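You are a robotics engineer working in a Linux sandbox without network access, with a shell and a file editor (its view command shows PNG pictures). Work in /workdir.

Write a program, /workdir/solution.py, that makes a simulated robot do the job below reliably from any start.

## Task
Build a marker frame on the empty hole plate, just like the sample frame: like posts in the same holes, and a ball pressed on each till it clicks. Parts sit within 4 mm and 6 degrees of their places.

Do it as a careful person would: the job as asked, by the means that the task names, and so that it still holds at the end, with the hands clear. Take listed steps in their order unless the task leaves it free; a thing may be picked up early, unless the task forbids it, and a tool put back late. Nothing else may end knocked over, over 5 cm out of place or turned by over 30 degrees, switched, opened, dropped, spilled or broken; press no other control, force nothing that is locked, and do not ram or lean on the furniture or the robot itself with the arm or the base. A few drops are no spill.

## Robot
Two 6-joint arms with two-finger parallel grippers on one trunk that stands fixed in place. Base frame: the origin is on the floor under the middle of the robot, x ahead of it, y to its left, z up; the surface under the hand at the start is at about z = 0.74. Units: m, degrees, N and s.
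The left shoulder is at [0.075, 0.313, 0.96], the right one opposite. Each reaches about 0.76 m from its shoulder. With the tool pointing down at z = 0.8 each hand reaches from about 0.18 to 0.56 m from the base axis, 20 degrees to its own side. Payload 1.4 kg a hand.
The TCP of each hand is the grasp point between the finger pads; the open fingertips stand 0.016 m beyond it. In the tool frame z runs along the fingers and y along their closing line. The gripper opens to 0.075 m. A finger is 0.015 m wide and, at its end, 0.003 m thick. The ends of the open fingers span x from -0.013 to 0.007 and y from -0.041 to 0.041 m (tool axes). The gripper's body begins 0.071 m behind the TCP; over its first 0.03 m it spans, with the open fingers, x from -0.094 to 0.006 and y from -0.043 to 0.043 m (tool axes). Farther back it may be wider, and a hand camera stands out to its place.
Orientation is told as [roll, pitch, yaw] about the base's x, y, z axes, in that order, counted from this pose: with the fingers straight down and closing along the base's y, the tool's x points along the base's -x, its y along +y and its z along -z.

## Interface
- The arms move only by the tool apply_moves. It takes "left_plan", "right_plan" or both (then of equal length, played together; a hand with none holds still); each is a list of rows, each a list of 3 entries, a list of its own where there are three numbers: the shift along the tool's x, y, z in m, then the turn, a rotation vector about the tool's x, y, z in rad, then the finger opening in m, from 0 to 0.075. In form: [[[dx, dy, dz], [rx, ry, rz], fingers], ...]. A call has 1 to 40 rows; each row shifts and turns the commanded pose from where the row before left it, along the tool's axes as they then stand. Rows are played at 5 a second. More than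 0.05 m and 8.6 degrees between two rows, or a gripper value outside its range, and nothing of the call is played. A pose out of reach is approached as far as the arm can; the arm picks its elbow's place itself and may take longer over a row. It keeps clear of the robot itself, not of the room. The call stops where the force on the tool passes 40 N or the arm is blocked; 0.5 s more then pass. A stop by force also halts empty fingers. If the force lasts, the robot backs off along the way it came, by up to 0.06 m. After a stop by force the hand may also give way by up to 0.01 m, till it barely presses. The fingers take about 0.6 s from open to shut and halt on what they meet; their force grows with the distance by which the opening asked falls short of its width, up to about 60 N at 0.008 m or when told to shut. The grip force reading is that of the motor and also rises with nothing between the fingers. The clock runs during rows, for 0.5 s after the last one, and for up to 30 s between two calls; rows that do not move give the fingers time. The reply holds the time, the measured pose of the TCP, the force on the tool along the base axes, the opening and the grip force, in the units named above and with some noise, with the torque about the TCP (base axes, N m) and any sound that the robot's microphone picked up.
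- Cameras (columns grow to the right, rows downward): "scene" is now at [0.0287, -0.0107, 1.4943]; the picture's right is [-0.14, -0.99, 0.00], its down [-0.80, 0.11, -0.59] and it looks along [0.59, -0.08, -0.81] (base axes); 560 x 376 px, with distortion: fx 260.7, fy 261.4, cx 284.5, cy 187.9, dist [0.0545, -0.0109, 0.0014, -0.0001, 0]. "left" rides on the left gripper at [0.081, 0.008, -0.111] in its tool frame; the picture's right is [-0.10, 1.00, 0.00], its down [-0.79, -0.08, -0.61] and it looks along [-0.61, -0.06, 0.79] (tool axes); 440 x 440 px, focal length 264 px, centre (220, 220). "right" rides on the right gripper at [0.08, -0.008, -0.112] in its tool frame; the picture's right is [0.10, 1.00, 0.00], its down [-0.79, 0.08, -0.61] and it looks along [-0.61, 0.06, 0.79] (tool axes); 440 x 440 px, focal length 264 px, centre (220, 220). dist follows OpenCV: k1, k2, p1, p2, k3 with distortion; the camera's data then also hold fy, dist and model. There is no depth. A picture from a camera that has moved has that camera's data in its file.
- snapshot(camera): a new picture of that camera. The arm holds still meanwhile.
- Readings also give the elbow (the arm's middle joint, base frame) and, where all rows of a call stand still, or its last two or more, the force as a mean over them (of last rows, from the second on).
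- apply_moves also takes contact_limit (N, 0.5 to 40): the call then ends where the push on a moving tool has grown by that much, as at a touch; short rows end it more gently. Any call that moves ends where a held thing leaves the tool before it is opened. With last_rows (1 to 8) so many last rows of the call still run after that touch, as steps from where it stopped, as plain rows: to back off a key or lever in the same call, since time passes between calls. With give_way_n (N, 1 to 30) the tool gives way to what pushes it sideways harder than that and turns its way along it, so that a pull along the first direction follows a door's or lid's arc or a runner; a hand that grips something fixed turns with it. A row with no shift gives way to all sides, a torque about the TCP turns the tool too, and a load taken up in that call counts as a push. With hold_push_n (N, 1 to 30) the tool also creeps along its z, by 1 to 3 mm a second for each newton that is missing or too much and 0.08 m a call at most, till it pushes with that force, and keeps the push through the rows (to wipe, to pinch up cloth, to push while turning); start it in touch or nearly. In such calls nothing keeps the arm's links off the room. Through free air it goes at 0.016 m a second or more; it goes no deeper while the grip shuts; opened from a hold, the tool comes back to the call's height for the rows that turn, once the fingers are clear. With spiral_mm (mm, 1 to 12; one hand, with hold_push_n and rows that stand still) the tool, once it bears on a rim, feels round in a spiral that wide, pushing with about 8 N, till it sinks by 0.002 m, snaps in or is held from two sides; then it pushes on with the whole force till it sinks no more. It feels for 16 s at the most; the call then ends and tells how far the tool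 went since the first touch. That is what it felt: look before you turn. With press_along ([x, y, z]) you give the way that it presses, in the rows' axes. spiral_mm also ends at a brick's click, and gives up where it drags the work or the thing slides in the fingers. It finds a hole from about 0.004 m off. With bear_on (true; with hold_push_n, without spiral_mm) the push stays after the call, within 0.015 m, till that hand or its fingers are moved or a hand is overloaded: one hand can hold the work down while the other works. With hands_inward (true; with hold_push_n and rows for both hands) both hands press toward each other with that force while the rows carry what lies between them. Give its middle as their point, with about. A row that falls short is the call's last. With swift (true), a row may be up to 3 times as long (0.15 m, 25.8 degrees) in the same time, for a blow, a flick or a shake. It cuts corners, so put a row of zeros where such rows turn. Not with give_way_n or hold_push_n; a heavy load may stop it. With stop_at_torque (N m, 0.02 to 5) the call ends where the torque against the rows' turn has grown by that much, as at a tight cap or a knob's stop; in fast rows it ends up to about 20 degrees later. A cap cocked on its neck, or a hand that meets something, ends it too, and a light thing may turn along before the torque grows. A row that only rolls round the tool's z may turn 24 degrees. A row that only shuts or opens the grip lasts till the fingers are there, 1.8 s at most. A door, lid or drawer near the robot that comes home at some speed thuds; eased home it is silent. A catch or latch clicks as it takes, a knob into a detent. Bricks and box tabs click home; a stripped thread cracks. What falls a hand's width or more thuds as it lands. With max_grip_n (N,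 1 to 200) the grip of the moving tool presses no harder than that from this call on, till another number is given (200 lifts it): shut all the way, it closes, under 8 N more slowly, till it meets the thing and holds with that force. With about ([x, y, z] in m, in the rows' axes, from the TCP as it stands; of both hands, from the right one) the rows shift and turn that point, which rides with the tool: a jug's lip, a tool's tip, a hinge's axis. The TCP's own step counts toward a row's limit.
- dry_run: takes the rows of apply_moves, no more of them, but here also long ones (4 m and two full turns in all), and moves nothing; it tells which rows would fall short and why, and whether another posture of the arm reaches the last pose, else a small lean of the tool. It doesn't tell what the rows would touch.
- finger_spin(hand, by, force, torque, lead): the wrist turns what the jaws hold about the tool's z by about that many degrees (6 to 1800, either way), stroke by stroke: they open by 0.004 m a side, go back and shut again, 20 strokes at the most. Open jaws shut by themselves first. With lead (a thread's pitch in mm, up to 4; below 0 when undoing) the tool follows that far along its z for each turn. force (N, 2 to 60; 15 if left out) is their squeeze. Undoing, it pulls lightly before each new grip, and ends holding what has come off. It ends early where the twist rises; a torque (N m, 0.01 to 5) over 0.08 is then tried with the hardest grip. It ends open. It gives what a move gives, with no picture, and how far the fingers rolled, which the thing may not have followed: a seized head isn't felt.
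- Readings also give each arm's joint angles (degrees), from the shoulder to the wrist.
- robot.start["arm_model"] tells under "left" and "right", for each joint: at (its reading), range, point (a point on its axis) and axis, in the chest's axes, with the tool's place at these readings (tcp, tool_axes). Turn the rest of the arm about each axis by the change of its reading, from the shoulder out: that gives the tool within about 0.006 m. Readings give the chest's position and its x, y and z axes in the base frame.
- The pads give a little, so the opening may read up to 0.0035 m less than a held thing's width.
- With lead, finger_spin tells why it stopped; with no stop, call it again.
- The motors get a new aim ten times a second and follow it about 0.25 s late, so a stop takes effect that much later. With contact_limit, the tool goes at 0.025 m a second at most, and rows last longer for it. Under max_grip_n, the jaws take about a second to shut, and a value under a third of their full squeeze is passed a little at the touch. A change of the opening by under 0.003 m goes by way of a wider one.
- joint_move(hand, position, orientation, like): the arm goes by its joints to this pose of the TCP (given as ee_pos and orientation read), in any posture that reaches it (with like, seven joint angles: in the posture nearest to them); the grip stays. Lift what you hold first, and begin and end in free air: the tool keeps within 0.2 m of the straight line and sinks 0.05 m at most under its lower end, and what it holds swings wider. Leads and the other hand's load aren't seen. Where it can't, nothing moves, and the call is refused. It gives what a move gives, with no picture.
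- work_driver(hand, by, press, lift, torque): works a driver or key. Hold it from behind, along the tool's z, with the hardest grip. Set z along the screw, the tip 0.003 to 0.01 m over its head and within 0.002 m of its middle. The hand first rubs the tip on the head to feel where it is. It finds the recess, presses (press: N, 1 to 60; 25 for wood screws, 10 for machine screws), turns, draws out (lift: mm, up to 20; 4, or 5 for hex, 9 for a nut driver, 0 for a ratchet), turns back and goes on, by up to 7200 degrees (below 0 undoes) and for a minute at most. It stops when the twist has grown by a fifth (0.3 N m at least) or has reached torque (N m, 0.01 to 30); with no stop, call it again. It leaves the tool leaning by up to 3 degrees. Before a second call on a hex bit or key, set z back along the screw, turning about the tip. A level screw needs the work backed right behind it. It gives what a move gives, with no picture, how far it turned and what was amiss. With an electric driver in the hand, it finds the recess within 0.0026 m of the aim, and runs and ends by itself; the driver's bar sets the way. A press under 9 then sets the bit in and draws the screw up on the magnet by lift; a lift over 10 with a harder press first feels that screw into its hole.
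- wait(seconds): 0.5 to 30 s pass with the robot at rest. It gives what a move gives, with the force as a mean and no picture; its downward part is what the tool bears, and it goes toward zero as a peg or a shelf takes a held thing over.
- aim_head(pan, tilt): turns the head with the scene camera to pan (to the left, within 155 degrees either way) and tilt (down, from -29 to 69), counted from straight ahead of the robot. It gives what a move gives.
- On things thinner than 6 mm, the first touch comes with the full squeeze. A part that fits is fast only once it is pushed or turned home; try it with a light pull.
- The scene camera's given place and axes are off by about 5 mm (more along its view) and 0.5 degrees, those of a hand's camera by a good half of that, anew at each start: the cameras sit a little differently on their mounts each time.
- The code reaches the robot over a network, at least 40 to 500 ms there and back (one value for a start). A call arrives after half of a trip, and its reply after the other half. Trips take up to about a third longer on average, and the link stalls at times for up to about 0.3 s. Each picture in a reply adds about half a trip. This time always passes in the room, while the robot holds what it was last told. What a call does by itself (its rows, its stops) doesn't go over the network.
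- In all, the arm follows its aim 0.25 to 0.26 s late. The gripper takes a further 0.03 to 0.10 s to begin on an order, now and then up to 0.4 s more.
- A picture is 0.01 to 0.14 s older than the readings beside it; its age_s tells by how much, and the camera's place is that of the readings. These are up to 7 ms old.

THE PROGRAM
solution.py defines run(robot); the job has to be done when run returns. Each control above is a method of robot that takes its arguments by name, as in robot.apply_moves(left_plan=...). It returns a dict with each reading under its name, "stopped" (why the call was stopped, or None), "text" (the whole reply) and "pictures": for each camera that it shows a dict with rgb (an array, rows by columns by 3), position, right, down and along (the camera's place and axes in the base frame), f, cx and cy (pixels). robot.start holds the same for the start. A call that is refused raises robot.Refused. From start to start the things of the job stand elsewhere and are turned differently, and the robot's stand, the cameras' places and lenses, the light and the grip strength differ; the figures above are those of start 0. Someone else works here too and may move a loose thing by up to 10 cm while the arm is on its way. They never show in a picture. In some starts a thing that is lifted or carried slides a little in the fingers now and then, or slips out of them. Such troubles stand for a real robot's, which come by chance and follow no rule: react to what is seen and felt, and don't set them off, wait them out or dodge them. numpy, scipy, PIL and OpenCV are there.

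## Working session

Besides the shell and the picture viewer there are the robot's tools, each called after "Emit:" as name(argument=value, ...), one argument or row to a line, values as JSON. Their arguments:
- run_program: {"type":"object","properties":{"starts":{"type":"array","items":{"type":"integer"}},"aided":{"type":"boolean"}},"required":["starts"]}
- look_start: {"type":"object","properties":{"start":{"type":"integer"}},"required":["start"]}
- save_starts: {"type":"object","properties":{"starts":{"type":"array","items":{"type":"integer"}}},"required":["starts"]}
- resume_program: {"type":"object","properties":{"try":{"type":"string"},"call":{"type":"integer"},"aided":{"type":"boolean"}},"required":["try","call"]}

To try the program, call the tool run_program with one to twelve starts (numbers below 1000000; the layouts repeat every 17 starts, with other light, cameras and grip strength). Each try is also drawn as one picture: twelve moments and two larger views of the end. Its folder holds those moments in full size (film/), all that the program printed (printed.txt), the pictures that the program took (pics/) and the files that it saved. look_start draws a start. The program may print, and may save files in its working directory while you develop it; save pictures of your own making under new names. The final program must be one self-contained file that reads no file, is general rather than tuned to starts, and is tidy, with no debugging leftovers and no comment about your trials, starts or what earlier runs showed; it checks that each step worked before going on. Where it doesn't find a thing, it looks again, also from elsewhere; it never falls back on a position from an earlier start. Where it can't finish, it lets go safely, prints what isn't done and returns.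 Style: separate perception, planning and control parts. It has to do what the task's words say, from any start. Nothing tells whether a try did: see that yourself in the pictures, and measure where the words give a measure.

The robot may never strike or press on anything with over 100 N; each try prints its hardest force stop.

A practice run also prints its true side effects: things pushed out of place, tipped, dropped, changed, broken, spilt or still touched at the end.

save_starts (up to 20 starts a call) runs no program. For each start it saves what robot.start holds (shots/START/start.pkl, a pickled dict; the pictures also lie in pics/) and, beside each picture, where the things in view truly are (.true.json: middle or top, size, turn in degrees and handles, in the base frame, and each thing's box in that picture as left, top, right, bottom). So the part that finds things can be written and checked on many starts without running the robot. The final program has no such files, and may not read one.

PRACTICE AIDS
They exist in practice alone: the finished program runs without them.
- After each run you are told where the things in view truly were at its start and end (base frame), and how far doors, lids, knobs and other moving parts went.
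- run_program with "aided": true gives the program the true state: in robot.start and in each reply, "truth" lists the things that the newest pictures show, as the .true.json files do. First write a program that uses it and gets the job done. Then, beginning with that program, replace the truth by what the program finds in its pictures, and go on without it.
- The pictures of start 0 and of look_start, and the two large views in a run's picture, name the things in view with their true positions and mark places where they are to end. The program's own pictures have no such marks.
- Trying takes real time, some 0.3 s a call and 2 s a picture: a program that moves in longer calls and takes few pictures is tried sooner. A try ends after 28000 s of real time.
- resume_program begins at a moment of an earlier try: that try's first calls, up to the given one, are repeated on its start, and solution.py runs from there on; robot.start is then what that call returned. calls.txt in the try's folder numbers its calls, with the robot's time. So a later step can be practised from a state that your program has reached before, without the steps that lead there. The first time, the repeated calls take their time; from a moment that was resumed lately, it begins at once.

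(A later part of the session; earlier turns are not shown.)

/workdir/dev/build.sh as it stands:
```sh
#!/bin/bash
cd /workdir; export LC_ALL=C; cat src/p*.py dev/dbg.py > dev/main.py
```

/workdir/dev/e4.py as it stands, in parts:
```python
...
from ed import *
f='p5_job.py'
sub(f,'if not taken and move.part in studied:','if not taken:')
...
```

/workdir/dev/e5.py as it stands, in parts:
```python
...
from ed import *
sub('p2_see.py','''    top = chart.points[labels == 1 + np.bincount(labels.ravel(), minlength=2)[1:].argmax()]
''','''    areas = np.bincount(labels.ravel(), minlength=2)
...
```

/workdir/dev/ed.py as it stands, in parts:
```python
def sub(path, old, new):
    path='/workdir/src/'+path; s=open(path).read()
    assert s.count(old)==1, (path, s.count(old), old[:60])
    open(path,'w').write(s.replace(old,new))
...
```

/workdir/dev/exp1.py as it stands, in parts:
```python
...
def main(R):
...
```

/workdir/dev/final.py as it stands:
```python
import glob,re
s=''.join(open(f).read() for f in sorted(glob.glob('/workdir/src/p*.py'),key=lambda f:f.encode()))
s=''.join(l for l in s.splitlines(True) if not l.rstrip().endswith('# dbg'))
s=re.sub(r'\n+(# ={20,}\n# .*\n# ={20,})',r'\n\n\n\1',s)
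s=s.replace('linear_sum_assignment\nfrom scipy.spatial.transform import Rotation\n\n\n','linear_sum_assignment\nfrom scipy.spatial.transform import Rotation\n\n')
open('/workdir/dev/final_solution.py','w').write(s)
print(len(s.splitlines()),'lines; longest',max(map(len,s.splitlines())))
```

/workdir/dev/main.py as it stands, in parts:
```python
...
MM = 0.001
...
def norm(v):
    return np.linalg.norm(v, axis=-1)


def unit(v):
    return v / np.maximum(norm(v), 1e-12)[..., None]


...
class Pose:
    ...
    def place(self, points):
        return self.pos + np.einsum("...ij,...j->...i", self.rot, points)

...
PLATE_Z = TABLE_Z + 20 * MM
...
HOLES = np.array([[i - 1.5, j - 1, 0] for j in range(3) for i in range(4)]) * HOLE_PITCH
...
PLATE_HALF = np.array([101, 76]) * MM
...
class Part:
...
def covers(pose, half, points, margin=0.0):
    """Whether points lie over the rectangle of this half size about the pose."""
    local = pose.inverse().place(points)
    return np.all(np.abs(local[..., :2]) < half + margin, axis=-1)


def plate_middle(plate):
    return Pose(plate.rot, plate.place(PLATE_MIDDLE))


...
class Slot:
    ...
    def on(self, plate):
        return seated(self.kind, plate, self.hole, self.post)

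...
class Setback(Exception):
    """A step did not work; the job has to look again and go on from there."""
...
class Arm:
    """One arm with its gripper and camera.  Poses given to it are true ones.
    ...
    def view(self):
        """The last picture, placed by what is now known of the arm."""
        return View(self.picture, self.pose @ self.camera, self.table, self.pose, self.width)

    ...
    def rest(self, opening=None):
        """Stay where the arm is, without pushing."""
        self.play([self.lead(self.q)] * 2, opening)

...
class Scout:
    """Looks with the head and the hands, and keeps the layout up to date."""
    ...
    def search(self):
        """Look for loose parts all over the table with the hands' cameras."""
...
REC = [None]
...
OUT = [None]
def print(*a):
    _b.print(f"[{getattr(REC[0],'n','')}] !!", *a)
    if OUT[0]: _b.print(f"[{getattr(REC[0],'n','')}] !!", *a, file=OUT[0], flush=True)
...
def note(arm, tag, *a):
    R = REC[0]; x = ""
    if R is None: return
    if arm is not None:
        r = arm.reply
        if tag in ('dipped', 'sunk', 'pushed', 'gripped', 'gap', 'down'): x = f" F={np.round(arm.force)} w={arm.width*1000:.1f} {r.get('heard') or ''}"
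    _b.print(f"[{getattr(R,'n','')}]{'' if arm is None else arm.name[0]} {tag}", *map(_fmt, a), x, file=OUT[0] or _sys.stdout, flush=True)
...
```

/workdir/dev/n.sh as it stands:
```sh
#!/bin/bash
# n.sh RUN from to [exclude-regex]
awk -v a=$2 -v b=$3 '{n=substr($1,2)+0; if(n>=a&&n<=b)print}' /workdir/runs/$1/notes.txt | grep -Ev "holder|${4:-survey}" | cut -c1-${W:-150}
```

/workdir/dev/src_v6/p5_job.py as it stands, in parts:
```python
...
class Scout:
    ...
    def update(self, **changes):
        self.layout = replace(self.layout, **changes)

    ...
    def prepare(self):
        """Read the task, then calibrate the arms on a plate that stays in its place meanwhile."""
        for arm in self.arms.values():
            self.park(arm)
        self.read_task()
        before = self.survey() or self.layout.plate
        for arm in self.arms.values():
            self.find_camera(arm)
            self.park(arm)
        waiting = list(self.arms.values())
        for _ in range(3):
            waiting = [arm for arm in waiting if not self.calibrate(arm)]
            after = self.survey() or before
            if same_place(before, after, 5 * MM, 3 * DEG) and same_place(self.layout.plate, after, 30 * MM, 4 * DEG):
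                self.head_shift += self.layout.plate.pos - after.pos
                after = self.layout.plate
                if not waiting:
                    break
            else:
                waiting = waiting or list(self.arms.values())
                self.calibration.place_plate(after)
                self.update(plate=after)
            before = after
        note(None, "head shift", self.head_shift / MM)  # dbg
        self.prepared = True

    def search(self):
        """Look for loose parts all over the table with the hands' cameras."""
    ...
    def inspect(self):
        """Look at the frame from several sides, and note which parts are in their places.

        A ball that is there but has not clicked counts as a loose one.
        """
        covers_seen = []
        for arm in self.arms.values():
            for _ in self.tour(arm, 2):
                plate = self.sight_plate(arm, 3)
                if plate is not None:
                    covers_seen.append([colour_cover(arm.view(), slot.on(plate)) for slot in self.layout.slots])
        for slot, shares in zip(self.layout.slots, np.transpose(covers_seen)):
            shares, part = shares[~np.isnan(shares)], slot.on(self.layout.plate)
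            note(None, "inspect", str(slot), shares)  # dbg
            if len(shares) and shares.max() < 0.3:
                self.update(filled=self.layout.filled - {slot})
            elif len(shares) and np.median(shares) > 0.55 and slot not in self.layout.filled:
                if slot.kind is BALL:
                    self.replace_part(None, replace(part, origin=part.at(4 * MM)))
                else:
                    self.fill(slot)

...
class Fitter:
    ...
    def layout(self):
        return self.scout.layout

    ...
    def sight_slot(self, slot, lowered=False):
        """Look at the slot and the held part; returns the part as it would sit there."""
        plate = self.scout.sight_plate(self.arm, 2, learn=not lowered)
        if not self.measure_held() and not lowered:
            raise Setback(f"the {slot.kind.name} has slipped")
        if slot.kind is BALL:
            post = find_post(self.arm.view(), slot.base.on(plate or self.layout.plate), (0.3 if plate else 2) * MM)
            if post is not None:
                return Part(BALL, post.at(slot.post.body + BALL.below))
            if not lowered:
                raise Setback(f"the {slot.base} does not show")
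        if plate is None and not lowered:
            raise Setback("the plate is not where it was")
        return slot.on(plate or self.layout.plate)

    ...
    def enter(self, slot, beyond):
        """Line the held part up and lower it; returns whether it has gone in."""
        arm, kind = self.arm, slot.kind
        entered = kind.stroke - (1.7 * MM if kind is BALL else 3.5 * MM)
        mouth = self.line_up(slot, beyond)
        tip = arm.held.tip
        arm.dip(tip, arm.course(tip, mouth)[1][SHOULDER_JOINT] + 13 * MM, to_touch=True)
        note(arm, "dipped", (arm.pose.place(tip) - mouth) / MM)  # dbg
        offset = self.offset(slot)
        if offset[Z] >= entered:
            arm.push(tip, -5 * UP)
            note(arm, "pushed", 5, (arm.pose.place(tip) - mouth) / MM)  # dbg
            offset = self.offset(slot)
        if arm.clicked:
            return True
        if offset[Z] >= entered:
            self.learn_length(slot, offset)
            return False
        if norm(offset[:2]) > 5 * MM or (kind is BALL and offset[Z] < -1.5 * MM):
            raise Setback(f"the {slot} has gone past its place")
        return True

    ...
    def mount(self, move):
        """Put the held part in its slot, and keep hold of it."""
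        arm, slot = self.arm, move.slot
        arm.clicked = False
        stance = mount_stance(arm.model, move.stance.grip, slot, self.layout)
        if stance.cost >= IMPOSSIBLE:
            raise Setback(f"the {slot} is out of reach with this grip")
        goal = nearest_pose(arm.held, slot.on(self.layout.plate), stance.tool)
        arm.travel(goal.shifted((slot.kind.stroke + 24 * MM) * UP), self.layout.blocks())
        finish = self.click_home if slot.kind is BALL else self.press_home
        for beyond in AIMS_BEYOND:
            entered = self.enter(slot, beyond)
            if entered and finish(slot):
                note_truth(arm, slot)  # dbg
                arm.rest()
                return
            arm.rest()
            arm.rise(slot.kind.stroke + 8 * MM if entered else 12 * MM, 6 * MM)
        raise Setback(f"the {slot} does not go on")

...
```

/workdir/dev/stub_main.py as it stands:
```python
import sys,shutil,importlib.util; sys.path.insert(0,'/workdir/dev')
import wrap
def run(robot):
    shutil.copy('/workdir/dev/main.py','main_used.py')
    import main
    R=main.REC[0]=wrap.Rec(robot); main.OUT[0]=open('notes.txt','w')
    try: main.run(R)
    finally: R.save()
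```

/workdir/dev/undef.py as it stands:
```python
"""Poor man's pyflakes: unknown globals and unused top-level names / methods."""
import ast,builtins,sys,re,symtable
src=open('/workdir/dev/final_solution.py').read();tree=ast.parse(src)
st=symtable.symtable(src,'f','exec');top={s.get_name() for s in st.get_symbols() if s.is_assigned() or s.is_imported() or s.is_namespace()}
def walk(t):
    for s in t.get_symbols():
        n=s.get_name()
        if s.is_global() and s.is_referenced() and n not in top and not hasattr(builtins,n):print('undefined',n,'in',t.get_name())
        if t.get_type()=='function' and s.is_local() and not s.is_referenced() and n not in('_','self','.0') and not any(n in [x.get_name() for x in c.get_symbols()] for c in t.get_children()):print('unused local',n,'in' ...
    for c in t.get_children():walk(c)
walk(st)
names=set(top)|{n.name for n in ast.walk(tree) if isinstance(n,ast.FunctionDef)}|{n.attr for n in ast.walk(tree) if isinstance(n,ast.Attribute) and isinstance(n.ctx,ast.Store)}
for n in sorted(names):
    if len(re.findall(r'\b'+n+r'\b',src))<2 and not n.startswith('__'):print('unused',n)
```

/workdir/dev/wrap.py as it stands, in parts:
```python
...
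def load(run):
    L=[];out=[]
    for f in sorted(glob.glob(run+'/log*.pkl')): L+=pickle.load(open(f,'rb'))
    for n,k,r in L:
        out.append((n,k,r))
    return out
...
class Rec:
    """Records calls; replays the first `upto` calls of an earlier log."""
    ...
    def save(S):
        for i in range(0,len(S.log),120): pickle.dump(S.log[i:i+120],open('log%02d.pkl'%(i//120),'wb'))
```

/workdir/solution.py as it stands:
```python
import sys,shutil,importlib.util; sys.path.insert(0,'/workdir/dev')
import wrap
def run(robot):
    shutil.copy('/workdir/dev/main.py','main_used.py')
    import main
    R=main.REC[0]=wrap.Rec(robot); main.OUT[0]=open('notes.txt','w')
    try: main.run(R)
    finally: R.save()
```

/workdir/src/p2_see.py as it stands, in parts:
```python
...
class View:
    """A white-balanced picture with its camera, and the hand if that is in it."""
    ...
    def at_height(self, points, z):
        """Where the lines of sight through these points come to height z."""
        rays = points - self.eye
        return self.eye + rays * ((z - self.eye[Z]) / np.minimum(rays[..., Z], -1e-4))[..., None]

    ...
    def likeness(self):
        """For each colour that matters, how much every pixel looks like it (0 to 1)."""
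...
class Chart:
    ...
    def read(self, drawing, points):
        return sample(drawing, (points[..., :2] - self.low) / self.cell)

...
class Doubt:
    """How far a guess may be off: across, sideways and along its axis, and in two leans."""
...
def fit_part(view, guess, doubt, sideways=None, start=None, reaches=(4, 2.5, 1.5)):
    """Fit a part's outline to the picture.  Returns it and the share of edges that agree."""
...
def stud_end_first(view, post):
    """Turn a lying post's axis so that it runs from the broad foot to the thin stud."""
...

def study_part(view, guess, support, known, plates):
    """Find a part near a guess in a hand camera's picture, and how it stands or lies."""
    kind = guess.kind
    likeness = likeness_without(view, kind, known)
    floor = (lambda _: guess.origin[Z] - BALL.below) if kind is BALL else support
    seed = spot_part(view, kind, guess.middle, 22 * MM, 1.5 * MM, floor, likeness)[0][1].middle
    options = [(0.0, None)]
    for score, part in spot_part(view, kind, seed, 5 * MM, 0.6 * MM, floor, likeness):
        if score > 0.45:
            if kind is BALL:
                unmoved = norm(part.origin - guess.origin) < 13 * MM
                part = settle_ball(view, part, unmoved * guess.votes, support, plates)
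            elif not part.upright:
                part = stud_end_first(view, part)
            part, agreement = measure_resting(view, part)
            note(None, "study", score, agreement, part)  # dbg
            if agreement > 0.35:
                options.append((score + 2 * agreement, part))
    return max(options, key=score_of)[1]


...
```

View /workdir/dev/v/m.png

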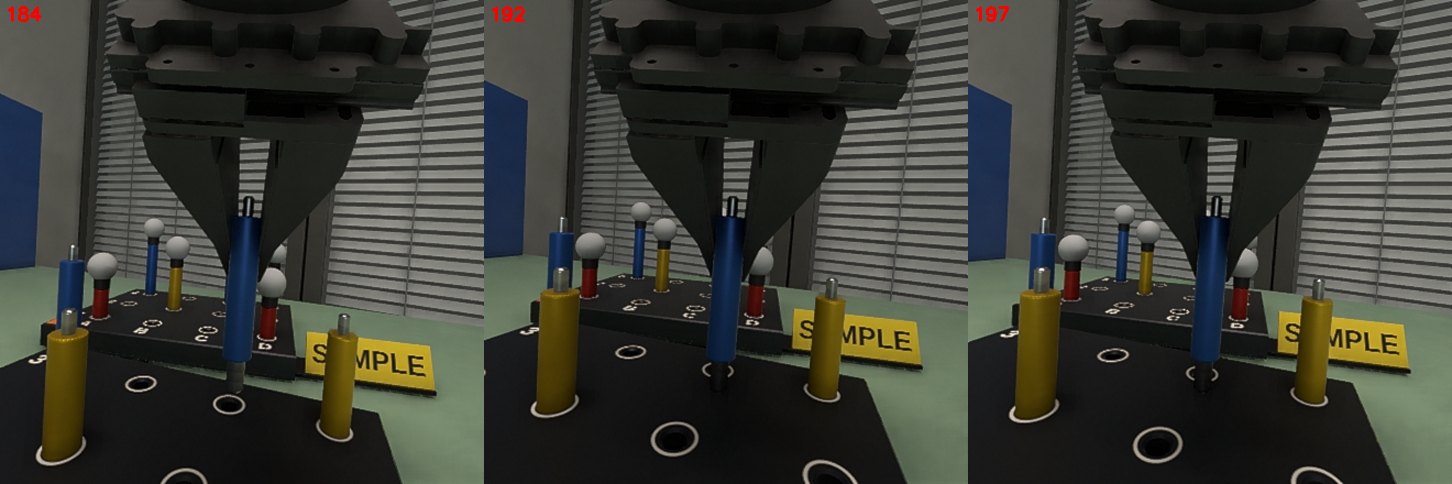

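```bash
cd /workdir; cat dev/replay.py; python3 - <<'E'
import glob,re
n=0;miss=[]
for f in sorted(glob.glob('/workdir/runs/0[23]*/notes.txt')):
    if int(f.split('/')[-2][:3])<25: continue
    L=open(f).read().split('\n');cur=''
    for i,l in enumerate(L):
        if ' MOVE ' in l: cur=l
        if re.search(r'pushed (4|9) ',l) and 'post at' in cur:
            n+=1
            if 'not seen' in L[i+1]:
                g=[x for x in L[i+1:i+6] if ' gap ' in x]
                miss.append((f.split('/')[-2],cur[cur.find('post at')-7:][:26],l[:50],g[0][:40] if g else ''))
print(n,len(miss))
for m in miss:print(m)
E
```

```text
import sys,time;sys.path.insert(0,'/workdir/dev')
from rp import *
R=main.REC[0]=wrap.Rec(None,rundir(sys.argv[1]))
try: main.run(R)
except wrap.End as e: print(e)
326 9
('026_start52', ' short post at D1 45.00 5.', '[235]l pushed 4 [-3.45  2.25 -2.57]  F=[-0. -0.  6', '[236]l gap [-3.37  2.26 -2.45]  F=[-0. -')
('026_start55', ' short post at A1 51.00 24', '[154]l pushed 4 [-1.31 -0.05 -5.39]  F=[-0. -1.  8', '[155]l gap [-1.16 -0.06 -4.95]  F=[-0. -')
('026_start55', ' short post at D1 39.00 3.', '[244]l pushed 4 [ 0.09  0.14 -4.71]  F=[ 1. -0.  6', '[245]l gap [ 0.14  0.18 -4.64]  F=[ 1. -')
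('027_start69', ' short post at D1 48.00 6.', '[220]l pushed 4 [ 1.09 -1.63 -0.86]  F=[ 3. -3.  2', '[221]l gap [ 0.93 -1.68 -1.06]  F=[ 3. -')
('027_start72', ' short post at A1 53.00 29', '[157]l pushed 4 [-0.22 -1.06 -5.52]  F=[1. 0. 6.] ', '[158]l gap [-0.24 -1.21 -5.27]  F=[1. 0.')
('028_start103', ' short post at D1 48.00 5.', '[221]l pushed 4 [ 0.    0.32 -3.81]  F=[ 2. -0.  5', '[222]l gap [ 0.01  0.35 -3.84]  F=[ 2. -')
('028_start106', ' short post at A1 53.00 25', '[152]l pushed 4 [-1.77 -0.39 -5.44]  F=[-1.  0. 10', '[153]l gap [-1.59 -0.35 -5.  ]  F=[-1.  ')
('030_start116', '] long post at C3 51.00 11', '[196]r pushed 9 [-4.08  0.87  0.25]  F=[-5. -1. 14', '[197]r gap [-4.06  0.86  0.28]  F=[-5. -')
('030_start123', ' short post at A1 53.00 29', '[219]l pushed 4 [-0.98 -0.82 -6.22]  F=[0. 0. 5.] ', '[220]l gap [-0.88 -1.05 -5.61]  F=[0. 0.')
```

```bash
cd /workdir; python3 - <<'E'
import glob,re,numpy as np
# size cue at the last look before the first dip, against the true height error there
rows=[]
for f in sorted(glob.glob('/workdir/runs/0[23]*/notes.txt')):
    if int(f.split('/')[-2][:3])<26: continue
    L=open(f).read().split('\n');cur='';done=True
    for i,l in enumerate(L):
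        if ' MOVE ' in l: cur=l;done=False;cues=[]
        m=re.search(r'size cue z (\S+) view (\S+)',l)
        if m and not done: cues.append((float(m[1]),float(m[2])))
        if 'truth' in l and not done and cues:
            done=True
            kind=cur.split()[3][0]
            T=re.findall(r"\('(\w+ ?\w*) ?', \[(\S+), (\S+), (\S+)\], (\d+)\)",l);th=eval(l[l.find('thought')+8:])
            T=[t for t in T if t[0][:4]!='hole' and (t[0][:4]=='mark')==(kind=='b')]
            if not T: continue
            t=max(T,key=lambda t:float(t[3]));z=float(t[3])*1000+(4 if kind=='b' else 3)
            rows.append((kind,np.median([c[0] for c in cues]),cues[-1][1],z-th[2]*1000,f.split('/')[-2],l[:6]))
for k in 'smlb':
    A=np.array([r[1:4] for r in rows if r[0]==k])
    for lo,hi in((0,40),(40,52),(52,90)):
        B=A[(A[:,1]>=lo)&(A[:,1]<hi)]
        if len(B)>2: print(k,lo,len(B),'cue %.2f+-%.2f true %.2f+-%.2f corr %.2f resid %.2f'%(B[:,0].mean(),B[:,0].std(),B[:,2].mean(),B[:,2].std(),np.corrcoef(B[:,0],B[:,2])[0,1],(B[:,2]-B[:,0]).std()))
for r in rows:
    if abs(r[1])>2.2 or abs(r[3])>3.2: print(r[0],np.round(r[1:4],1),r[4:])
E
```

```text
s 0 23 cue 0.87+-0.47 true 0.49+-0.49 corr -0.09 resid 0.71
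s 40 37 cue 0.51+-0.59 true 0.56+-0.50 corr 0.40 resid 0.60
s 52 30 cue -0.01+-0.71 true 0.52+-0.43 corr 0.36 resid 0.69
m 0 33 cue 1.12+-0.71 true 0.51+-0.46 corr 0.13 resid 0.79
m 40 31 cue 0.98+-0.66 true 0.48+-0.85 corr 0.23 resid 0.95
m 52 27 cue 0.72+-0.81 true 0.70+-0.73 corr 0.41 resid 0.84
l 0 35 cue 1.23+-1.32 true 0.44+-0.54 corr 0.15 resid 1.35
l 40 39 cue 0.45+-0.99 true 0.59+-0.94 corr 0.36 resid 1.09
l 52 17 cue 0.54+-1.07 true 1.21+-1.95 corr 0.43 resid 1.77
b 0 34 cue 3.05+-0.60 true 0.31+-0.43 corr 0.36 resid 0.60
b 40 66 cue 1.97+-1.58 true 0.33+-0.58 corr 0.60 resid 1.32
b 52 169 cue 0.12+-1.53 true 0.13+-0.95 corr 0.80 resid 0.96
b [-4.2 57.9 -1.1] ('026_start51', '[312] ')
b [ 2.8 49.1  0.8] ('026_start51', '[366] ')
b [ 2.9 40.   0.7] ('026_start52', '[309] ')
b [ 3.2 40.2  0.7] ('026_start52', '[337] ')
b [ 3.  48.4  1.1] ('026_start52', '[407] ')
m [ 2.3 42.2  1.2] ('026_start54', '[187] ')
b [ 3.  39.9  1.1] ('026_start54', '[273] ')
b [ 3.2 44.2  0.5] ('026_start57', '[257] ')
b [-2.4 53.9 -1.4] ('026_start57', '[283] ')
b [ 2.9 50.1  0.2] ('026_start57', '[425] ')
l [ 2.8 30.4  1. ] ('026_start61', '[179] ')
b [ 2.7 44.6  0.6] ('026_start61', '[342] ')
b [ 2.3 44.8  0.3] ('026_start61', '[364] ')
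b [ 3.  29.6  0.1] ('026_start63', '[412] ')
b [ 2.7 39.5  0.8] ('026_start64', '[268] ')
b [ 3.2 39.3  1. ] ('026_start64', '[316] ')
b [ 2.7 60.9  1.9] ('026_start67', '[239] ')
b [ 4.5 45.1  1.3] ('026_start67', '[267] ')
b [ 2.7 60.9  1.9] ('026_start67', '[351] ')
l [ 2.8 38.   1.2] ('027_start69', '[127] ')
l [ 2.3 38.   1.2] ('027_start69', '[250] ')
b [ 3.  40.   0.4] ('027_start69', '[336] ')
b [ 2.2 58.8  1.3] ('027_start69', '[366] ')
b [ 2.5 39.4  0.3] ('027_start69', '[394] ')
b [ 4.2 40.   0.1] ('027_start69', '[496] ')
b [ 2.2 41.5  0. ] ('027_start70', '[236] ')
b [ 3.3 39.9  0.5] ('027_start70', '[282] ')
b [ 2.6 40.1  0.4] ('027_start75', '[229] ')
b [ 2.6 44.8  0.8] ('027_start75', '[252] ')
b [ 2.4 52.5  0.8] ('027_start75', '[325] ')
b [ 2.2 40.5  0.3] ('027_start75', '[493] ')
b [ 3.4 40.2  0.8] ('027_start76', '[295] ')
b [ 2.3 49.3  0.3] ('027_start76', '[326] ')
b [ 2.7 39.2  0.5] ('027_start77', '[257] ')
b [ 3.2 41.   0.8] ('027_start77', '[330] ')
b [ 2.8 40.7  0.9] ('027_start77', '[403] ')
l [ 2.2 30.8  0.3] ('027_start78', '[147] ')
b [ 2.8 40.6  0.2] ('027_start78', '[371] ')
b [ 2.3 44.9  0.5] ('027_start78', '[400] ')
b [ 3.5 39.6  0.3] ('027_start79', '[304] ')
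b [ 2.4 60.1  1.6] ('027_start79', '[398] ')
b [ 3.2 39.2  0.1] ('027_start81', '[251] ')
b [ 3.6 39.6  0.4] ('027_start81', '[277] ')
l [ 2.3 60.2  2.6] ('027_start82', '[181] ')
b [-2.3 55.1 -1.1] ('027_start82', '[270] ')
b [ 3.8 37.2  0.2] ('027_start82', '[294] ')
b [ 3.7 43.3  0.6] ('027_start83', '[298] ')
b [ 2.7 38.8  0.2] ('027_start83', '[443] ')
l [ 2.5 29.9  0.5] ('028_start100', '[122] ')
l [ 2.9 29.2  0.3] ('028_start100', '[146] ')
b [ 3.3 44.7  0.6] ('028_start100', '[305] ')
b [ 2.6 39.6  0.4] ('028_start100', '[480] ')
b [ 2.5 60.8  1.7] ('028_start101', '[246] ')
b [ 3.8 45.3  0.9] ('028_start101', '[276] ')
b [-2.4 53.1 -0.1] ('028_start102', '[393] ')
b [ 3.8 38.6  0.2] ('028_start103', '[298] ')
b [ 2.6 39.6  0. ] ('028_start103', '[392] ')
b [ 4.1 25.3  0.9] ('028_start103', '[488] ')
m [ 2.6 28.9  1.2] ('028_start104', '[70]  ')
b [ 4.4 40.7  0.7] ('028_start104', '[260] ')
b [ 4.1 40.6  2.1] ('028_start104', '[285] ')
l [ 2.6 30.3  0.1] ('028_start105', '[121] ')
b [ 2.7 40.4  0.8] ('028_start105', '[252] ')
b [ 2.9 40.6  0.7] ('028_start105', '[328] ')
m [ 2.4 59.9  2.3] ('028_start106', '[78]  ')
b [ 4.  53.   2.1] ('028_start106', '[331] ')
b [ 2.3 48.5 -0.2] ('028_start107', '[253] ')
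b [ 2.2 54.1  0.3] ('028_start107', '[382] ')
b [ 2.7 44.5  0.5] ('028_start108', '[393] ')
b [ 3.  62.3  1.7] ('028_start108', '[471] ')
b [ 3.4 47.8  1.4] ('028_start108', '[499] ')
b [ 3.1 45.2  0.3] ('028_start109', '[224] ')
b [ 2.5 41.4  0. ] ('028_start109', '[260] ')
b [ 4.2 39.5  0.4] ('028_start110', '[259] ')
b [ 2.4 49.9  0.7] ('028_start110', '[286] ')
l [ 2.4 39.2 -0.2] ('028_start111', '[197] ')
b [ 4.  39.9  0.8] ('028_start111', '[257] ')
b [ 2.6 40.4  0.1] ('028_start111', '[355] ')
b [ 2.3 40.8  0.2] ('028_start111', '[472] ')
b [ 2.3 69.   2.5] ('029_start108', '[242] ')
b [ 3.4 44.1  0. ] ('029_start108', '[264] ')
b [ 3.7 48.5  0.9] ('029_start108', '[385] ')
b [ 2.3 43.4  0.5] ('030_start112', '[322] ')
b [ 2.4 44.1 -0.1] ('030_start112', '[403] ')
b [ 2.8 41.6  0.2] ('030_start113', '[262] ')
b [ 2.7 53.2  1.4] ('030_start113', '[365] ')
b [-2.3 61.5 -1.4] ('030_start114', '[377] ')
b [ 3.1 29.9  0.1] ('030_start114', '[428] ')
l [ 3.5 30.8  0.3] ('030_start115', '[283] ')
l [ 3.2 62.   7.2] ('030_start116', '[190] ')
b [ 2.8 35.9 -0.4] ('030_start116', '[295] ')
l [ 2.7 28.6  0.4] ('030_start117', '[122] ')
l [ 2.6 29.5  0.3] ('030_start117', '[147] ')
b [ 3.6 44.6  0.6] ('030_start117', '[296] ')
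b [ 3.5 62.6  2.4] ('030_start117', '[356] ')
b [ 2.8 38.3  0.1] ('030_start117', '[459] ')
b [ 2.7 45.4  0. ] ('030_start118', '[336] ')
b [ 2.3 59.8  1.5] ('030_start118', '[361] ')
b [ 2.8 48.   0.7] ('030_start119', '[249] ')
b [-2.4 60.2 -1.4] ('030_start119', '[365] ')
b [ 3.  38.7  0. ] ('030_start120', '[306] ')
b [ 2.7 39.1  0.6] ('030_start120', '[333] ')
b [ 2.9 38.9 -0.2] ('030_start120', '[364] ')
b [ 2.6 35.  -0.6] ('030_start120', '[436] ')
b [ 2.8 39.7  0.2] ('030_start121', '[247] ')
b [ 3.6 39.4  1.3] ('030_start121', '[272] ')
l [ 2.2 30.6  0.4] ('030_start122', '[121] ')
b [ 3.1 39.7  0.1] ('030_start122', '[321] ')
l [-0.3 53.5  4.4] ('030_start123', '[126] ')
l [ 3.4 46.6  5. ] ('030_start123', '[165] ')
m [ 1.8 46.8  4.7] ('030_start123', '[275] ')
b [ 2.3 66.9  1.2] ('030_start123', '[418] ')
```

```bash
cd /workdir; cat dev/rp.py; cat > dev/t_insp.py <<'E'
import sys,time,io;sys.path.insert(0,'/workdir/dev')
from rp import *
import numpy as np,glob,importlib.util
from multiprocessing import Pool
def one(run):
    spec=importlib.util.spec_from_file_location('m',run+'/main_used.py');M=importlib.util.module_from_spec(spec);sys.modules['m']=M;spec.loader.exec_module(M)
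    M.OUT[0]=io.StringIO();M.print=lambda *a:None
    R=M.REC[0]=wrap.Rec(None,run);rows=[];old=M.colour_cover;ins=M.Scout.inspect;on=[0]
    def cc(view,part):
        c=old(view,part)
        if on[0] and part.kind is not M.BALL:
            f=lambda p:M.fit_part(view,p,M.Doubt((1*M.MM,1*M.MM,0.05*M.MM),(1.5*M.DEG,1.5*M.DEG)))[1]
            away=M.unit((part.origin-view.eye)*[1,1,0])
            rows.append((on[0],part.kind.name[0],c,f(part),f(M.Part(part.kind,part.origin-15*M.MM*M.UP+8*M.MM*away)),f(M.Part(part.kind,part.origin-6*M.MM*M.UP))))
        return c
    def inspect(self):
        on[0]=R.n;ins(self);on[0]=0
        if '116' in run: raise wrap.End()
    M.colour_cover=cc;M.Scout.inspect=inspect
    try:M.run(R)
    except wrap.End as e: pass
    return run,rows
if __name__=='__main__':
    out=Pool(2).map(one,[r for r in sorted(glob.glob('/workdir/runs/030_*')) if '115' not in r],1)
    import pickle;pickle.dump(out,open('/tmp/insp.pkl','wb'))
E
time python3 dev/t_insp.py; python3 - <<'E'
import pickle,numpy as np,warnings
warnings.simplefilter('ignore')
for run,rows in pickle.load(open('/tmp/insp.pkl','rb')):
    if not rows: print(run,'none');continue
    rows=[r for r in rows if r[0]==rows[-1][0]]
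    A=np.array([r[2:] for r in rows]).reshape(-1,6,4);A[np.isnan(A[...,0])]=np.nan
    print(run[-3:],len(A),'max',np.nanmax(A[...,1],0).round(2),'med',np.nanmedian(A[...,1],0).round(2),'wrong max',np.nanmax(A[...,2]).round(2),np.nanmax(A[...,3]).round(2))
E
```

```text
"""Replay a run offline with current code, collecting views and fits."""
import sys,glob,io,contextlib;sys.path.insert(0,'/workdir/dev')
import main,wrap
from main import *
np.set_printoptions(precision=2,suppress=True,linewidth=200)
def rundir(r): return sorted(glob.glob(f'/workdir/runs/{r}*'))[0]
def draw(view,parts,centre,half=45,sc=4,plate=None,gain=1.0):
    c=view.project(centre).round().astype(int)
    M=np.array([[-sc,0,(half+c[0])*sc],[0,-sc,(half+c[1])*sc]],float)
    if view.tool is None: M=np.array([[sc,0,(half-c[0])*sc],[0,sc,(half-c[1])*sc]],float)
    im=cv2.warpAffine(np.clip(view.rgb[...,::-1]*150*gain,0,255).astype(np.uint8),M,(2*half*sc,)*2,flags=cv2.INTER_CUBIC)
    def pts(P,col):
        for u in view.project(P)@M[:,:2].T+M[:,2]: cv2.circle(im,tuple(int(x) for x in np.clip(u*16,-1e6,1e6)),16,col,-1,cv2.LINE_AA,4)
    for p,col in zip(parts,[(0,255,0),(255,0,255),(255,255,0)]*9):
        for piece in outline(view.eye,p,dot(view.eye-p.origin,p.axis)): pts(piece[1],col)
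        if p.kind is not BALL: pts(arc(p.tip,4*MM,*across(p.axis),np.arange(12)*30*DEG)[0],col)
    if plate is not None: pts(plate.place((HOLES[:,None]+heading(np.arange(12)*30*DEG)*RING_RADIUS).reshape(-1,3)),(0,0,255))
    return im
def sheet(ims,cols,out='/workdir/dev/v/m.png'):
    ims=list(ims)
    while len(ims)%cols:ims.append(ims[0]*0)
    cv2.imwrite(out,np.vstack([np.hstack(ims[i:i+cols]) for i in range(0,len(ims),cols)]))
import pickle
KIND={k.name:k for k in POSTS+(BALL,)}
def fancy(x):
    if isinstance(x,tuple) and x and isinstance(x[0],str):
        if x[0]=='Pose':return Pose(*x[1:])
        if x[0]=='Part':return Part(KIND[x[1]],*x[2:])
        if x[0]=='Slot':return Slot(KIND[x[1]],x[2],KIND[x[3]])
        if x[0]=='Layout':
            a=[fancy(y) for y in x[1:]];return Layout(TABLE,a[0],a[1],tuple(a[2]),frozenset(a[3]),*map(tuple,a[4:]))
    return [fancy(y) for y in x] if isinstance(x,list) else x
def views(pattern,keep=lambda e:True):
    for f in sorted(glob.glob(f'/workdir/runs/{pattern}/views*.pkl')):
        for e in pickle.load(open(f,'rb')):
            e=dict(e,run=f.split('/')[-2],args=fancy(e['args']),result=fancy(e['result']),layout=fancy(e['layout']))
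            if keep(e):
                p,c,t,tool,o=e['view'];e['view']=View(wrap.unpack(p)['pictures']['p'],fancy(c),t,fancy(tool),o);yield e
def true_part(e,part):
    T=[t for t in e['truth'] or [] if t['name'].endswith(part.kind.name)]
    t=min(T,key=lambda t:norm(np.array(t['centre'][:2])-part.middle[:2]),default=None)
    return t if t and norm(np.array(t['centre'][:2])-part.middle[:2])<0.03 else None
print=__import__('builtins').print
Still running in the background as job /tmp/bash_jobs.1000/e722b4e0201f (pid 10033).
```

```bash
cat /tmp/bash_jobs.1000/e722b4e0201f/rc; tail -14 /tmp/bash_jobs.1000/e722b4e0201f/stdout | cut -c1-200; tail -5 /tmp/bash_jobs.1000/e722b4e0201f/stderr; ps aux | grep t_insp | head -5
```

```text
0
    t=min(T,key=lambda t:norm(np.array(t['centre'][:2])-part.middle[:2]),default=None)
    return t if t and norm(np.array(t['centre'][:2])-part.middle[:2])<0.03 else None
print=__import__('builtins').print
112 4 max [0.74 0.87 0.8  0.74 0.69 0.83] med [0.74 0.76 0.59 0.63 0.64 0.79] wrong max 0.89 0.86
113 4 max [0.74 0.87 0.8  0.82 0.85 0.8 ] med [0.71 0.76 0.77 0.77 0.78 0.79] wrong max 0.9 0.86
114 4 max [0.87 0.68 0.74 0.85 0.74 0.74] med [0.71 0.68 0.7  0.78 0.74 0.74] wrong max 0.89 0.89
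116 4 max [0.71 0.81 0.83 0.85 1.   0.86] med [0.68 0.74 0.77 0.82 0.59 0.79] wrong max 1.0 0.97
117 4 max [0.74 0.87 0.86 0.69 0.72 0.89] med [0.69 0.82 0.79 0.64 0.69 0.84] wrong max 0.94 0.9
118 4 max [0.87 0.81 0.83 0.85 0.82 0.83] med [0.73 0.69 0.8  0.74 0.77 0.81] wrong max 0.8 0.89
119 4 max [0.74 0.92 0.8  0.74 0.77 0.86] med [0.68 0.84 0.77 0.67 0.64 0.83] wrong max 0.89 0.89
120 4 max [0.81 0.68 0.8  0.77 0.83 0.83] med [0.69 0.29 0.7  0.72 0.71 0.83] wrong max 0.89 0.83
121 4 max [0.77 0.81 0.8  0.79 0.74 0.83] med [0.69 0.71 0.77 0.73 0.73 0.8 ] wrong max 0.89 0.8
122 4 max [0.81 0.77 0.83 0.77 0.72 0.83] med [0.74 0.74 0.74 0.71 0.64 0.81] wrong max 0.83 0.89
123 4 max [0.77 0.81 0.8  0.74 0.77 0.86] med [0.58 0.55 0.79 0.68 0.69 0.8 ] wrong max 0.82 0.94

real	9m56.827s
user	18m47.697s
sys	0m7.099s
agent    10075  0.0  0.0   3472   532 ?        R    22:16   0:00 grep t_insp
```

```bash
cd /workdir; python3 - <<'E'
import glob,re,numpy as np
P=[];B=[]
for f in sorted(glob.glob('/workdir/runs/0[23]*/notes.txt')):
    r=f.split('/')[-2]
    if int(r[:3])<27 or r[-3:] in('115','116'): continue
    L=[l for l in open(f) if ' inspect ' in l][-12:]
    for l in L:
        v=np.array(l[l.rfind('[')+1:l.rfind(']')].split(),float)
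        if len(v): (B if 'ball' in l else P).append((v.min(),np.percentile(v,25),v.mean(),np.median(v),len(v)))
print(len(P));print(np.percentile(P,[0,2,5,10,25,50],axis=0).round(2))
print(np.percentile(B,[0,2,5,10,25,50],axis=0).round(2))
E
grep -l "does not show" runs/0[23]*/notes.txt | tail -12; grep -h "!!" runs/0{27,28,30}*/notes.txt | sed 's/^[^!]*!! //; s/at [A-D][1-3]//; s/short\|medium\|long\|left\|right//' | sort | uniq -c | sort -rn | head -20
```

```text
210
[[0.   0.16 0.48 0.45 3.  ]
 [0.   0.35 0.58 0.61 3.  ]
 [0.01 0.55 0.66 0.75 3.  ]
 [0.28 0.61 0.71 0.83 3.  ]
 [0.51 0.77 0.82 0.89 4.  ]
 [0.82 0.9  0.93 0.99 4.  ]]
[[0.5  0.76 0.8  0.81 2.  ]
 [0.71 0.8  0.84 0.84 2.  ]
 [0.77 0.83 0.86 0.88 3.  ]
 [0.81 0.88 0.92 0.93 3.  ]
 [0.88 0.93 0.95 0.96 4.  ]
 [0.94 0.97 0.98 0.98 4.  ]]
runs/028_start111/notes.txt
runs/030_start116/notes.txt
     34 The frame is complete.
     21 the ball is not where it was
     19 the plate is not where it was
     10 the  post  does not show
      2 the ball has moved
      2 the  post has slipped out
      2 something is in the way of the  hand
      1 the plate and the sample frame were not both found
      1 the fingers missed the ball
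      1 the  arm was stopped: stopped in row 9 (right hand): the force on the tool passed its limit at 40 N (the readings are from after the stop); the commanded pose is now the measured one
      1 the  arm was stopped: stopped in row 1 (left hand): the held thing left the tool; the commanded pose is now the measured one
      1 Not done: ball .
      1 Not done:  post , ball at A1, ball at D1, medium post at B2, ball at B2, long post at A3, ball at A3, ball at C3, ball at D3.
```

```bash
cd /workdir; python3 - <<'E'
import sys;sys.path.insert(0,'dev')
from ed import *
sub('p5_job.py','''  # dbg
            offset = self.offset(slot)
            if offset[Z] < 2.5 * MM:''','''  # dbg
            arm.rest()
            offset = self.offset(slot)
            if offset[Z] < 2.5 * MM:''')
sub('p5_job.py','''            if not lowered:
                raise Setback(f"the {slot.base} does not show")
        if plate is None and not lowered:
            raise Setback("the plate is not where it was")
''','''            if plate is not None and not lowered:
                self.scout.update(filled=self.layout.filled - {slot.base})
                raise Setback(f"the {slot.base} does not show")
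        if plate is None and not lowered:
            raise Setback("the plate is not where it was")
''')
sub('p5_job.py','np.median(shares) > 0.55','np.percentile(shares, 25) > 0.55')
sub('p5_job.py','''        note(None, "head shift", self.head_shift / MM)  # dbg
''','''        note(None, "head shift", self.head_shift / MM)  # dbg
        if len(waiting) == len(self.arms):
            raise Setback("neither hand has had a steady sight of the plate")
''')
sub('p2_see.py','''def study_part(view''','''def perch(view, post, plates):
    """A post that stands on a plate, but not in a hole, has its foot on the plate's top."""
    for plate in plates:
        if (covers(plate_middle(plate), PLATE_HALF, post.origin)
                and norm(plate.place(HOLES) - post.origin).min() > 5 * MM):
            return replace(post, origin=view.at_height(post.origin, PLATE_Z + post.kind.below))
    return post


def study_part(view''')
sub('p2_see.py','''            elif not part.upright:
                part = stud_end_first(view, part)
''','''            else:
                part = perch(view, part, plates) if part.upright else stud_end_first(view, part)
''')
E
bash dev/build.sh; cat dev/resume_stub.sh; python3 dev/stats.py 2>&1 | tail -20 | cut -c1-200; head -20 dev/stats.py
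```

```text
#!/bin/bash
sed "s#wrap.Rec(robot)#wrap.Rec(robot,'/workdir/runs/$1',$2)#" /workdir/dev/stub_main.py > /workdir/solution.py
"""stats.py PATTERN : entering attempts per part"""
import sys,glob,re,collections
for pat in sys.argv[1:]:
    C={'ball':collections.Counter(),'post':collections.Counter()};ev=collections.Counter()
    for f in sorted(glob.glob(f'/workdir/runs/{pat}/notes.txt')):
        kind=None;n=0
        for l in list(open(f))+['MOVE x end']:
            if 'MOVE ' in l and 'MOVED' not in l:
                if kind and n:C[kind][n]+=1
                kind='ball' if 'ball at' in l else 'post';n=0
            elif ' dipped ' in l:n+=1
            elif 'STOPPED' in l:ev[re.search(r'hand\): (.{20})',l).group(1) if 'hand):' in l else l[:60]]+=1
            elif '!!' in l:ev[l.split('!!')[1].strip()[:50]]+=1
            elif re.search('OFF|CREEP|SEARCH|SET DOWN|WIDE|PLATE MOVED',l):ev[re.search('OFF|CREEP|SEARCH|SET DOWN|WIDE|PLATE MOVED',l).group(0)]+=1
    print(pat,{k:sorted(v.items()) for k,v in C.items()});print('  ',dict(ev))
```

```bash
cd /workdir; python3 dev/stats.py '028*' '030*' | cut -c1-260; cat > /tmp/stub116.py <<'E'
import sys,shutil,importlib.util; sys.path.insert(0,'/workdir/dev')
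import wrap
def run(robot):
    if robot: shutil.copy('/workdir/dev/main.py','main_used.py')
    import main
    R=main.REC[0]=wrap.Rec(robot,'/workdir/runs/030_start116',394); main.OUT[0]=open('notes.txt','w')
    rest=main.Arm.rest
    def r(self,*a):
        if sys._getframe(1).f_code.co_name=='press_home' and len(R.log)<len(R.old): return
        rest(self,*a)
    main.Arm.rest=r
    try: main.run(R)
    finally:
        if robot: R.save()
if __name__=='__main__':
    try: run(None)
    except wrap.End as e: print(e)
E
cd /tmp && time python3 stub116.py; grep -c . /tmp/notes.txt; grep MOVE /tmp/notes.txt | cut -c1-100 | tail -4
```

```text
028* {'ball': [(1, 67), (2, 4), (4, 1)], 'post': [(1, 69), (2, 2)]}
   {'OFF': 9, 'WIDE': 3, 'the ball is not where it was': 9, 'the arm was blocked;': 20, 'SEARCH': 2, 'CREEP': 5, 'SET DOWN': 19, 'The frame is complete.': 12, 'the plate is not where it was': 2, 'PLATE MOVED': 4, 'the ball has moved': 2, 'the short post has sl
030* {'ball': [(1, 62), (2, 2), (4, 1)], 'post': [(1, 64), (2, 5)]}
   {'the ball is not where it was': 5, 'SET DOWN': 56, 'The frame is complete.': 10, 'the arm was blocked;': 13, 'CREEP': 12, 'the plate and the sample frame were not both found': 1, 'OFF': 13, 'the plate is not where it was': 17, 'Not done: short post at A1, 
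replay diverged at 136: joint_move vs apply_moves
133
[53] MOVE 1 m@[544.5 225.  760. ] medium post at B2 39.00 2.93 True None 
[79] MOVE -1 s@[368.9  34.3 755. ] short post at A1 20.00 0.65 True None 
[107] MOVE 1 l@[562.  185.9 755. ] long post at A3 42.00 3.56 True None 
[133] MOVE -1 m@[507.5 169.5 760. ] medium post at D3 42.00 3.74 True None 
real	0m36.953s
user	0m36.727s
sys	0m0.400s
```

```bash
cd /workdir; python3 - <<'E'
s=open('/tmp/stub116.py').read()
s=s.replace("    main.Arm.rest=r\n","""    main.Arm.rest=r
    f=main.View.likeness.func
    def lk(self):
        m=f(self)
        if len(R.log)<len(R.old): m['plate']=m['dark']
        return m
    main.View.likeness.func=lk
""")
open('/tmp/stub116.py','w').write(s)
E
cd /tmp && time python3 stub116.py; grep MOVE /tmp/notes.txt | cut -c1-100 | tail -2; cp /tmp/stub116.py /workdir/solution.py
```

```text
end of log
[336] MOVE -1 b@[ 414.  -202.5  760. ] ball at B2 25.00 1.25 True None 
[368] MOVE -1 b@[ 642.5 -282.   760. ] ball at A3 39.00 3.23 True None 
real	1m1.122s
user	1m2.182s
sys	0m0.436s
```

Emit:
resume_program(
  try="030_start116",
  call=394,
  aided=true,
)

```text
start 116: the program ran to its end; ended at 1008 s after 130 calls; force stops 0; side effects: none; picture: runs/037_start116/film.png
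truly, at the start (base frame, m): hole plate middle [0.553, -0.088, 0.75], turned -89.0 degrees; short post middle [0.748, 0.136, 0.765], turned 39.0 degrees; short post middle [0.376, 0.035, 0.765], turned 125.0 degrees; medium post middle [0.513, 0.169, 0.779], turned -74.0 degrees; medium post middle [0.55, 0.223, 0.779], turned -74.0 degrees; long post middle [0.573, 0.142, 0.788], turned -74.0 degrees; long post middle [0.561, 0.183, 0.788], turned -74.0 degrees; marker ball middle [0.403, -0.073, 0.756], turned -21.0 degrees; marker ball middle [0.422, -0.374, 0.756], turned -91.0 degrees; marker ball middle [0.583, -0.415, 0.756], turned -109.0 degrees; marker ball middle [0.644, -0.28, 0.756], turned 44.0 degrees; marker ball middle [0.418, -0.2, 0.756], turned 81.0 degrees; marker ball middle [0.528, -0.238, 0.756], turned -170.0 degrees; ball holder middle [0.572, -0.31, 0.748], turned -104.0 degrees; post holder middle [0.537, 0.176, 0.75], turned -74.0 degrees
truly, at the end (base frame, m): hole plate middle [0.553, -0.088, 0.75], turned -89.0 degrees; short post middle [0.509, -0.168, 0.77], turned 15.0 degrees; short post middle [0.505, -0.019, 0.77], turned 106.0 degrees; medium post middle [0.609, -0.166, 0.779], turned -108.0 degrees; medium post middle [0.557, -0.067, 0.779], turned -91.0 degrees; long post middle [0.608, -0.116, 0.788], turned -98.0 degrees; long post middle [0.606, -0.016, 0.788], turned -86.0 degrees; marker ball middle [0.61, -0.166, 0.82], turned -44.0 degrees; marker ball middle [0.609, -0.116, 0.838], turned 1.0 degrees; marker ball middle [0.505, -0.019, 0.802], turned -67.0 degrees; marker ball middle [0.606, -0.016, 0.838], turned 69.0 degrees; marker ball middle [0.557, -0.067, 0.82], turned 93.0 degrees; marker ball middle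 [0.509, -0.168, 0.802], turned -134.0 degrees; ball holder middle [0.572, -0.31, 0.748], turned -104.0 degrees; post holder middle [0.536, 0.175, 0.75], turned -74.0 degrees
[406] !! the long post at C3 does not show
[524] !! The frame is complete.
```

```bash
cd /workdir; cp dev/stub_main.py solution.py; W=150 dev/n.sh 037_start116 400 500 'survey|steer|refit|held|plate [0-9]|inspect' | head -60
```

```text
[402]r at 0.77 b@[ 415.  -379.2  760. ] [ 1.1  -0.18 -0.53] 
[402] settle 758.70 3.53 1.30 margin 100.39 
[402]r gripping [-0.39 -0.77  3.48] [-0.5   0.   -0.87] 
[403]r gripped  F=[-0.  0. -0.] w=22.5 
[406] post 0.13 [-0.39  0.72  0.  ] 
[406] !! the long post at C3 does not show
[411]r SET DOWN b@[ 360. -260.  760.] 1.28 
[414]r down [ 1.42  1.72 -0.4 ]  F=[-2. -0.  5.] w=22.5 
[433] MOVE -1 l@[ 602.5 -124.5  760. ] long post at C3 39.00 11.24 True None 
[435] study 1.10 0.97 l@[ 589.7 -125.4  775. ] 
[435] study 0.95 0.46 l@[ 659.1 -160.8  766.5]ax[-0.89  0.46 -0.  ] 
[438] MOVE -1 l@[ 589.7 -125.4  775. ] long post at C3 25.00 23.85 True None 
[440] study 1.10 0.79 l@[ 602.6 -123.6  760. ] 
[440] study 1.00 0.46 l@[ 655.9 -114.8  766.5]ax[-0.99 -0.16  0.  ] 
[443] MOVE -1 l@[ 602.6 -123.6  760. ] long post at C3 25.00 37.57 True None 
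[445]r CREPT 
[447] study 1.10 0.97 l@[ 596. -124.  775.] 
[447] study 1.00 0.49 l@[ 662.9 -123.7  766.5]ax[-1.  0.  0.] 
[450] MOVE -1 l@[ 596. -124.  775.] long post at C3 39.00 53.58 True None 
[452] study 1.10 0.89 l@[ 589.7 -125.1  775. ] 
[452] study 0.94 0.42 l@[ 655.3 -158.8  766.5]ax[-0.9   0.44  0.  ] 
[454]r at 0.85 l@[ 589.4 -124.   775. ] [ 0.41 -0.21 -0.32] 
[454]r gripping [31.37  1.15 46.65] [-0.63  0.   -0.78] 
[455]r gripped  F=[ 1. -0. -1.] w=11.7 
[467]       truth [('hole p', [0.553, -0.088, 0.75], 0), ('long p', [0.609, -0.117, 0.81], 1)] thought [0.6047, -0.1202, 0.813] 
[468]r dipped [-0.67 -0.47 -4.54]  F=[-1.  0. -0.] w=11.7 
[469]r gap [-0.45 -0.38 11.03]  F=[-1.  0. -0.] w=11.7 
[471]r pushed 4 [-2.49  1.19 -4.01]  F=[-2. -0.  5.] w=11.7 
[473]r gap [-0.23 -0.15  0.73]  F=[-3. -1.  0.] w=11.7 
[473]       truth [('hole p', [0.553, -0.088, 0.75], 0), ('long p', [0.609, -0.116, 0.789], 1)] thought [0.6032, -0.1204, 0.7909] 
[480] MOVE -1 b@[ 360. -260.  760.] ball at C3 42.00 16.53 True None 
[482] settle 759.63 3.99 0.37 margin 40.15 
[482] study 1.00 0.67 b@[ 362.  -257.9  760. ] 
[484]r at 0.76 b@[ 359.8 -257.9  760. ] [ 2.48 -0.66 -0.64] 
[487]r at 0.93 b@[ 357.1 -257.8  760. ] [ 5.46 -1.53 -1.41] 
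[489]r at 0.91 b@[ 357.4 -257.6  760. ] [ 5.24 -1.43 -1.26] 
[489] settle 759.99 4.00 0.01 margin 112.36 
[489]r gripping [-2.59  0.8   4.02] [-0.67 -0.01 -0.75] 
[490]r gripped  F=[-1.  0.  0.] w=22.4 
[493] post 0.97 [0.32 0.33 0.  ] 
[495] post 0.90 [0.36 0.3  0.  ] 
[500] post 0.95 [0.23 0.23 0.01] 
```

```bash
cd /workdir; bash dev/build.sh; cp dev/stub_main.py solution.py; python3 dev/final.py; python3 dev/undef.py | head; cp dev/final_solution.py dev/fallback_038.py; python3 -c "print([(s,s%17) for s in range(600,617)])"
```

```text
2581 lines; longest 118
unused local nests in find_holders
unused local limit in find_holders
unused local support in settle_ball
unused local slide in refit_held
unused local view in read_pattern
unused local plate in read_pattern
unused local size in __init__
unused local placed in least_gaps
unused local reach in least_gaps
unused local but in mounted
[(600, 5), (601, 6), (602, 7), (603, 8), (604, 9), (605, 10), (606, 11), (607, 12), (608, 13), (609, 14), (610, 15), (611, 16), (612, 0), (613, 1), (614, 2), (615, 3), (616, 4)]
```

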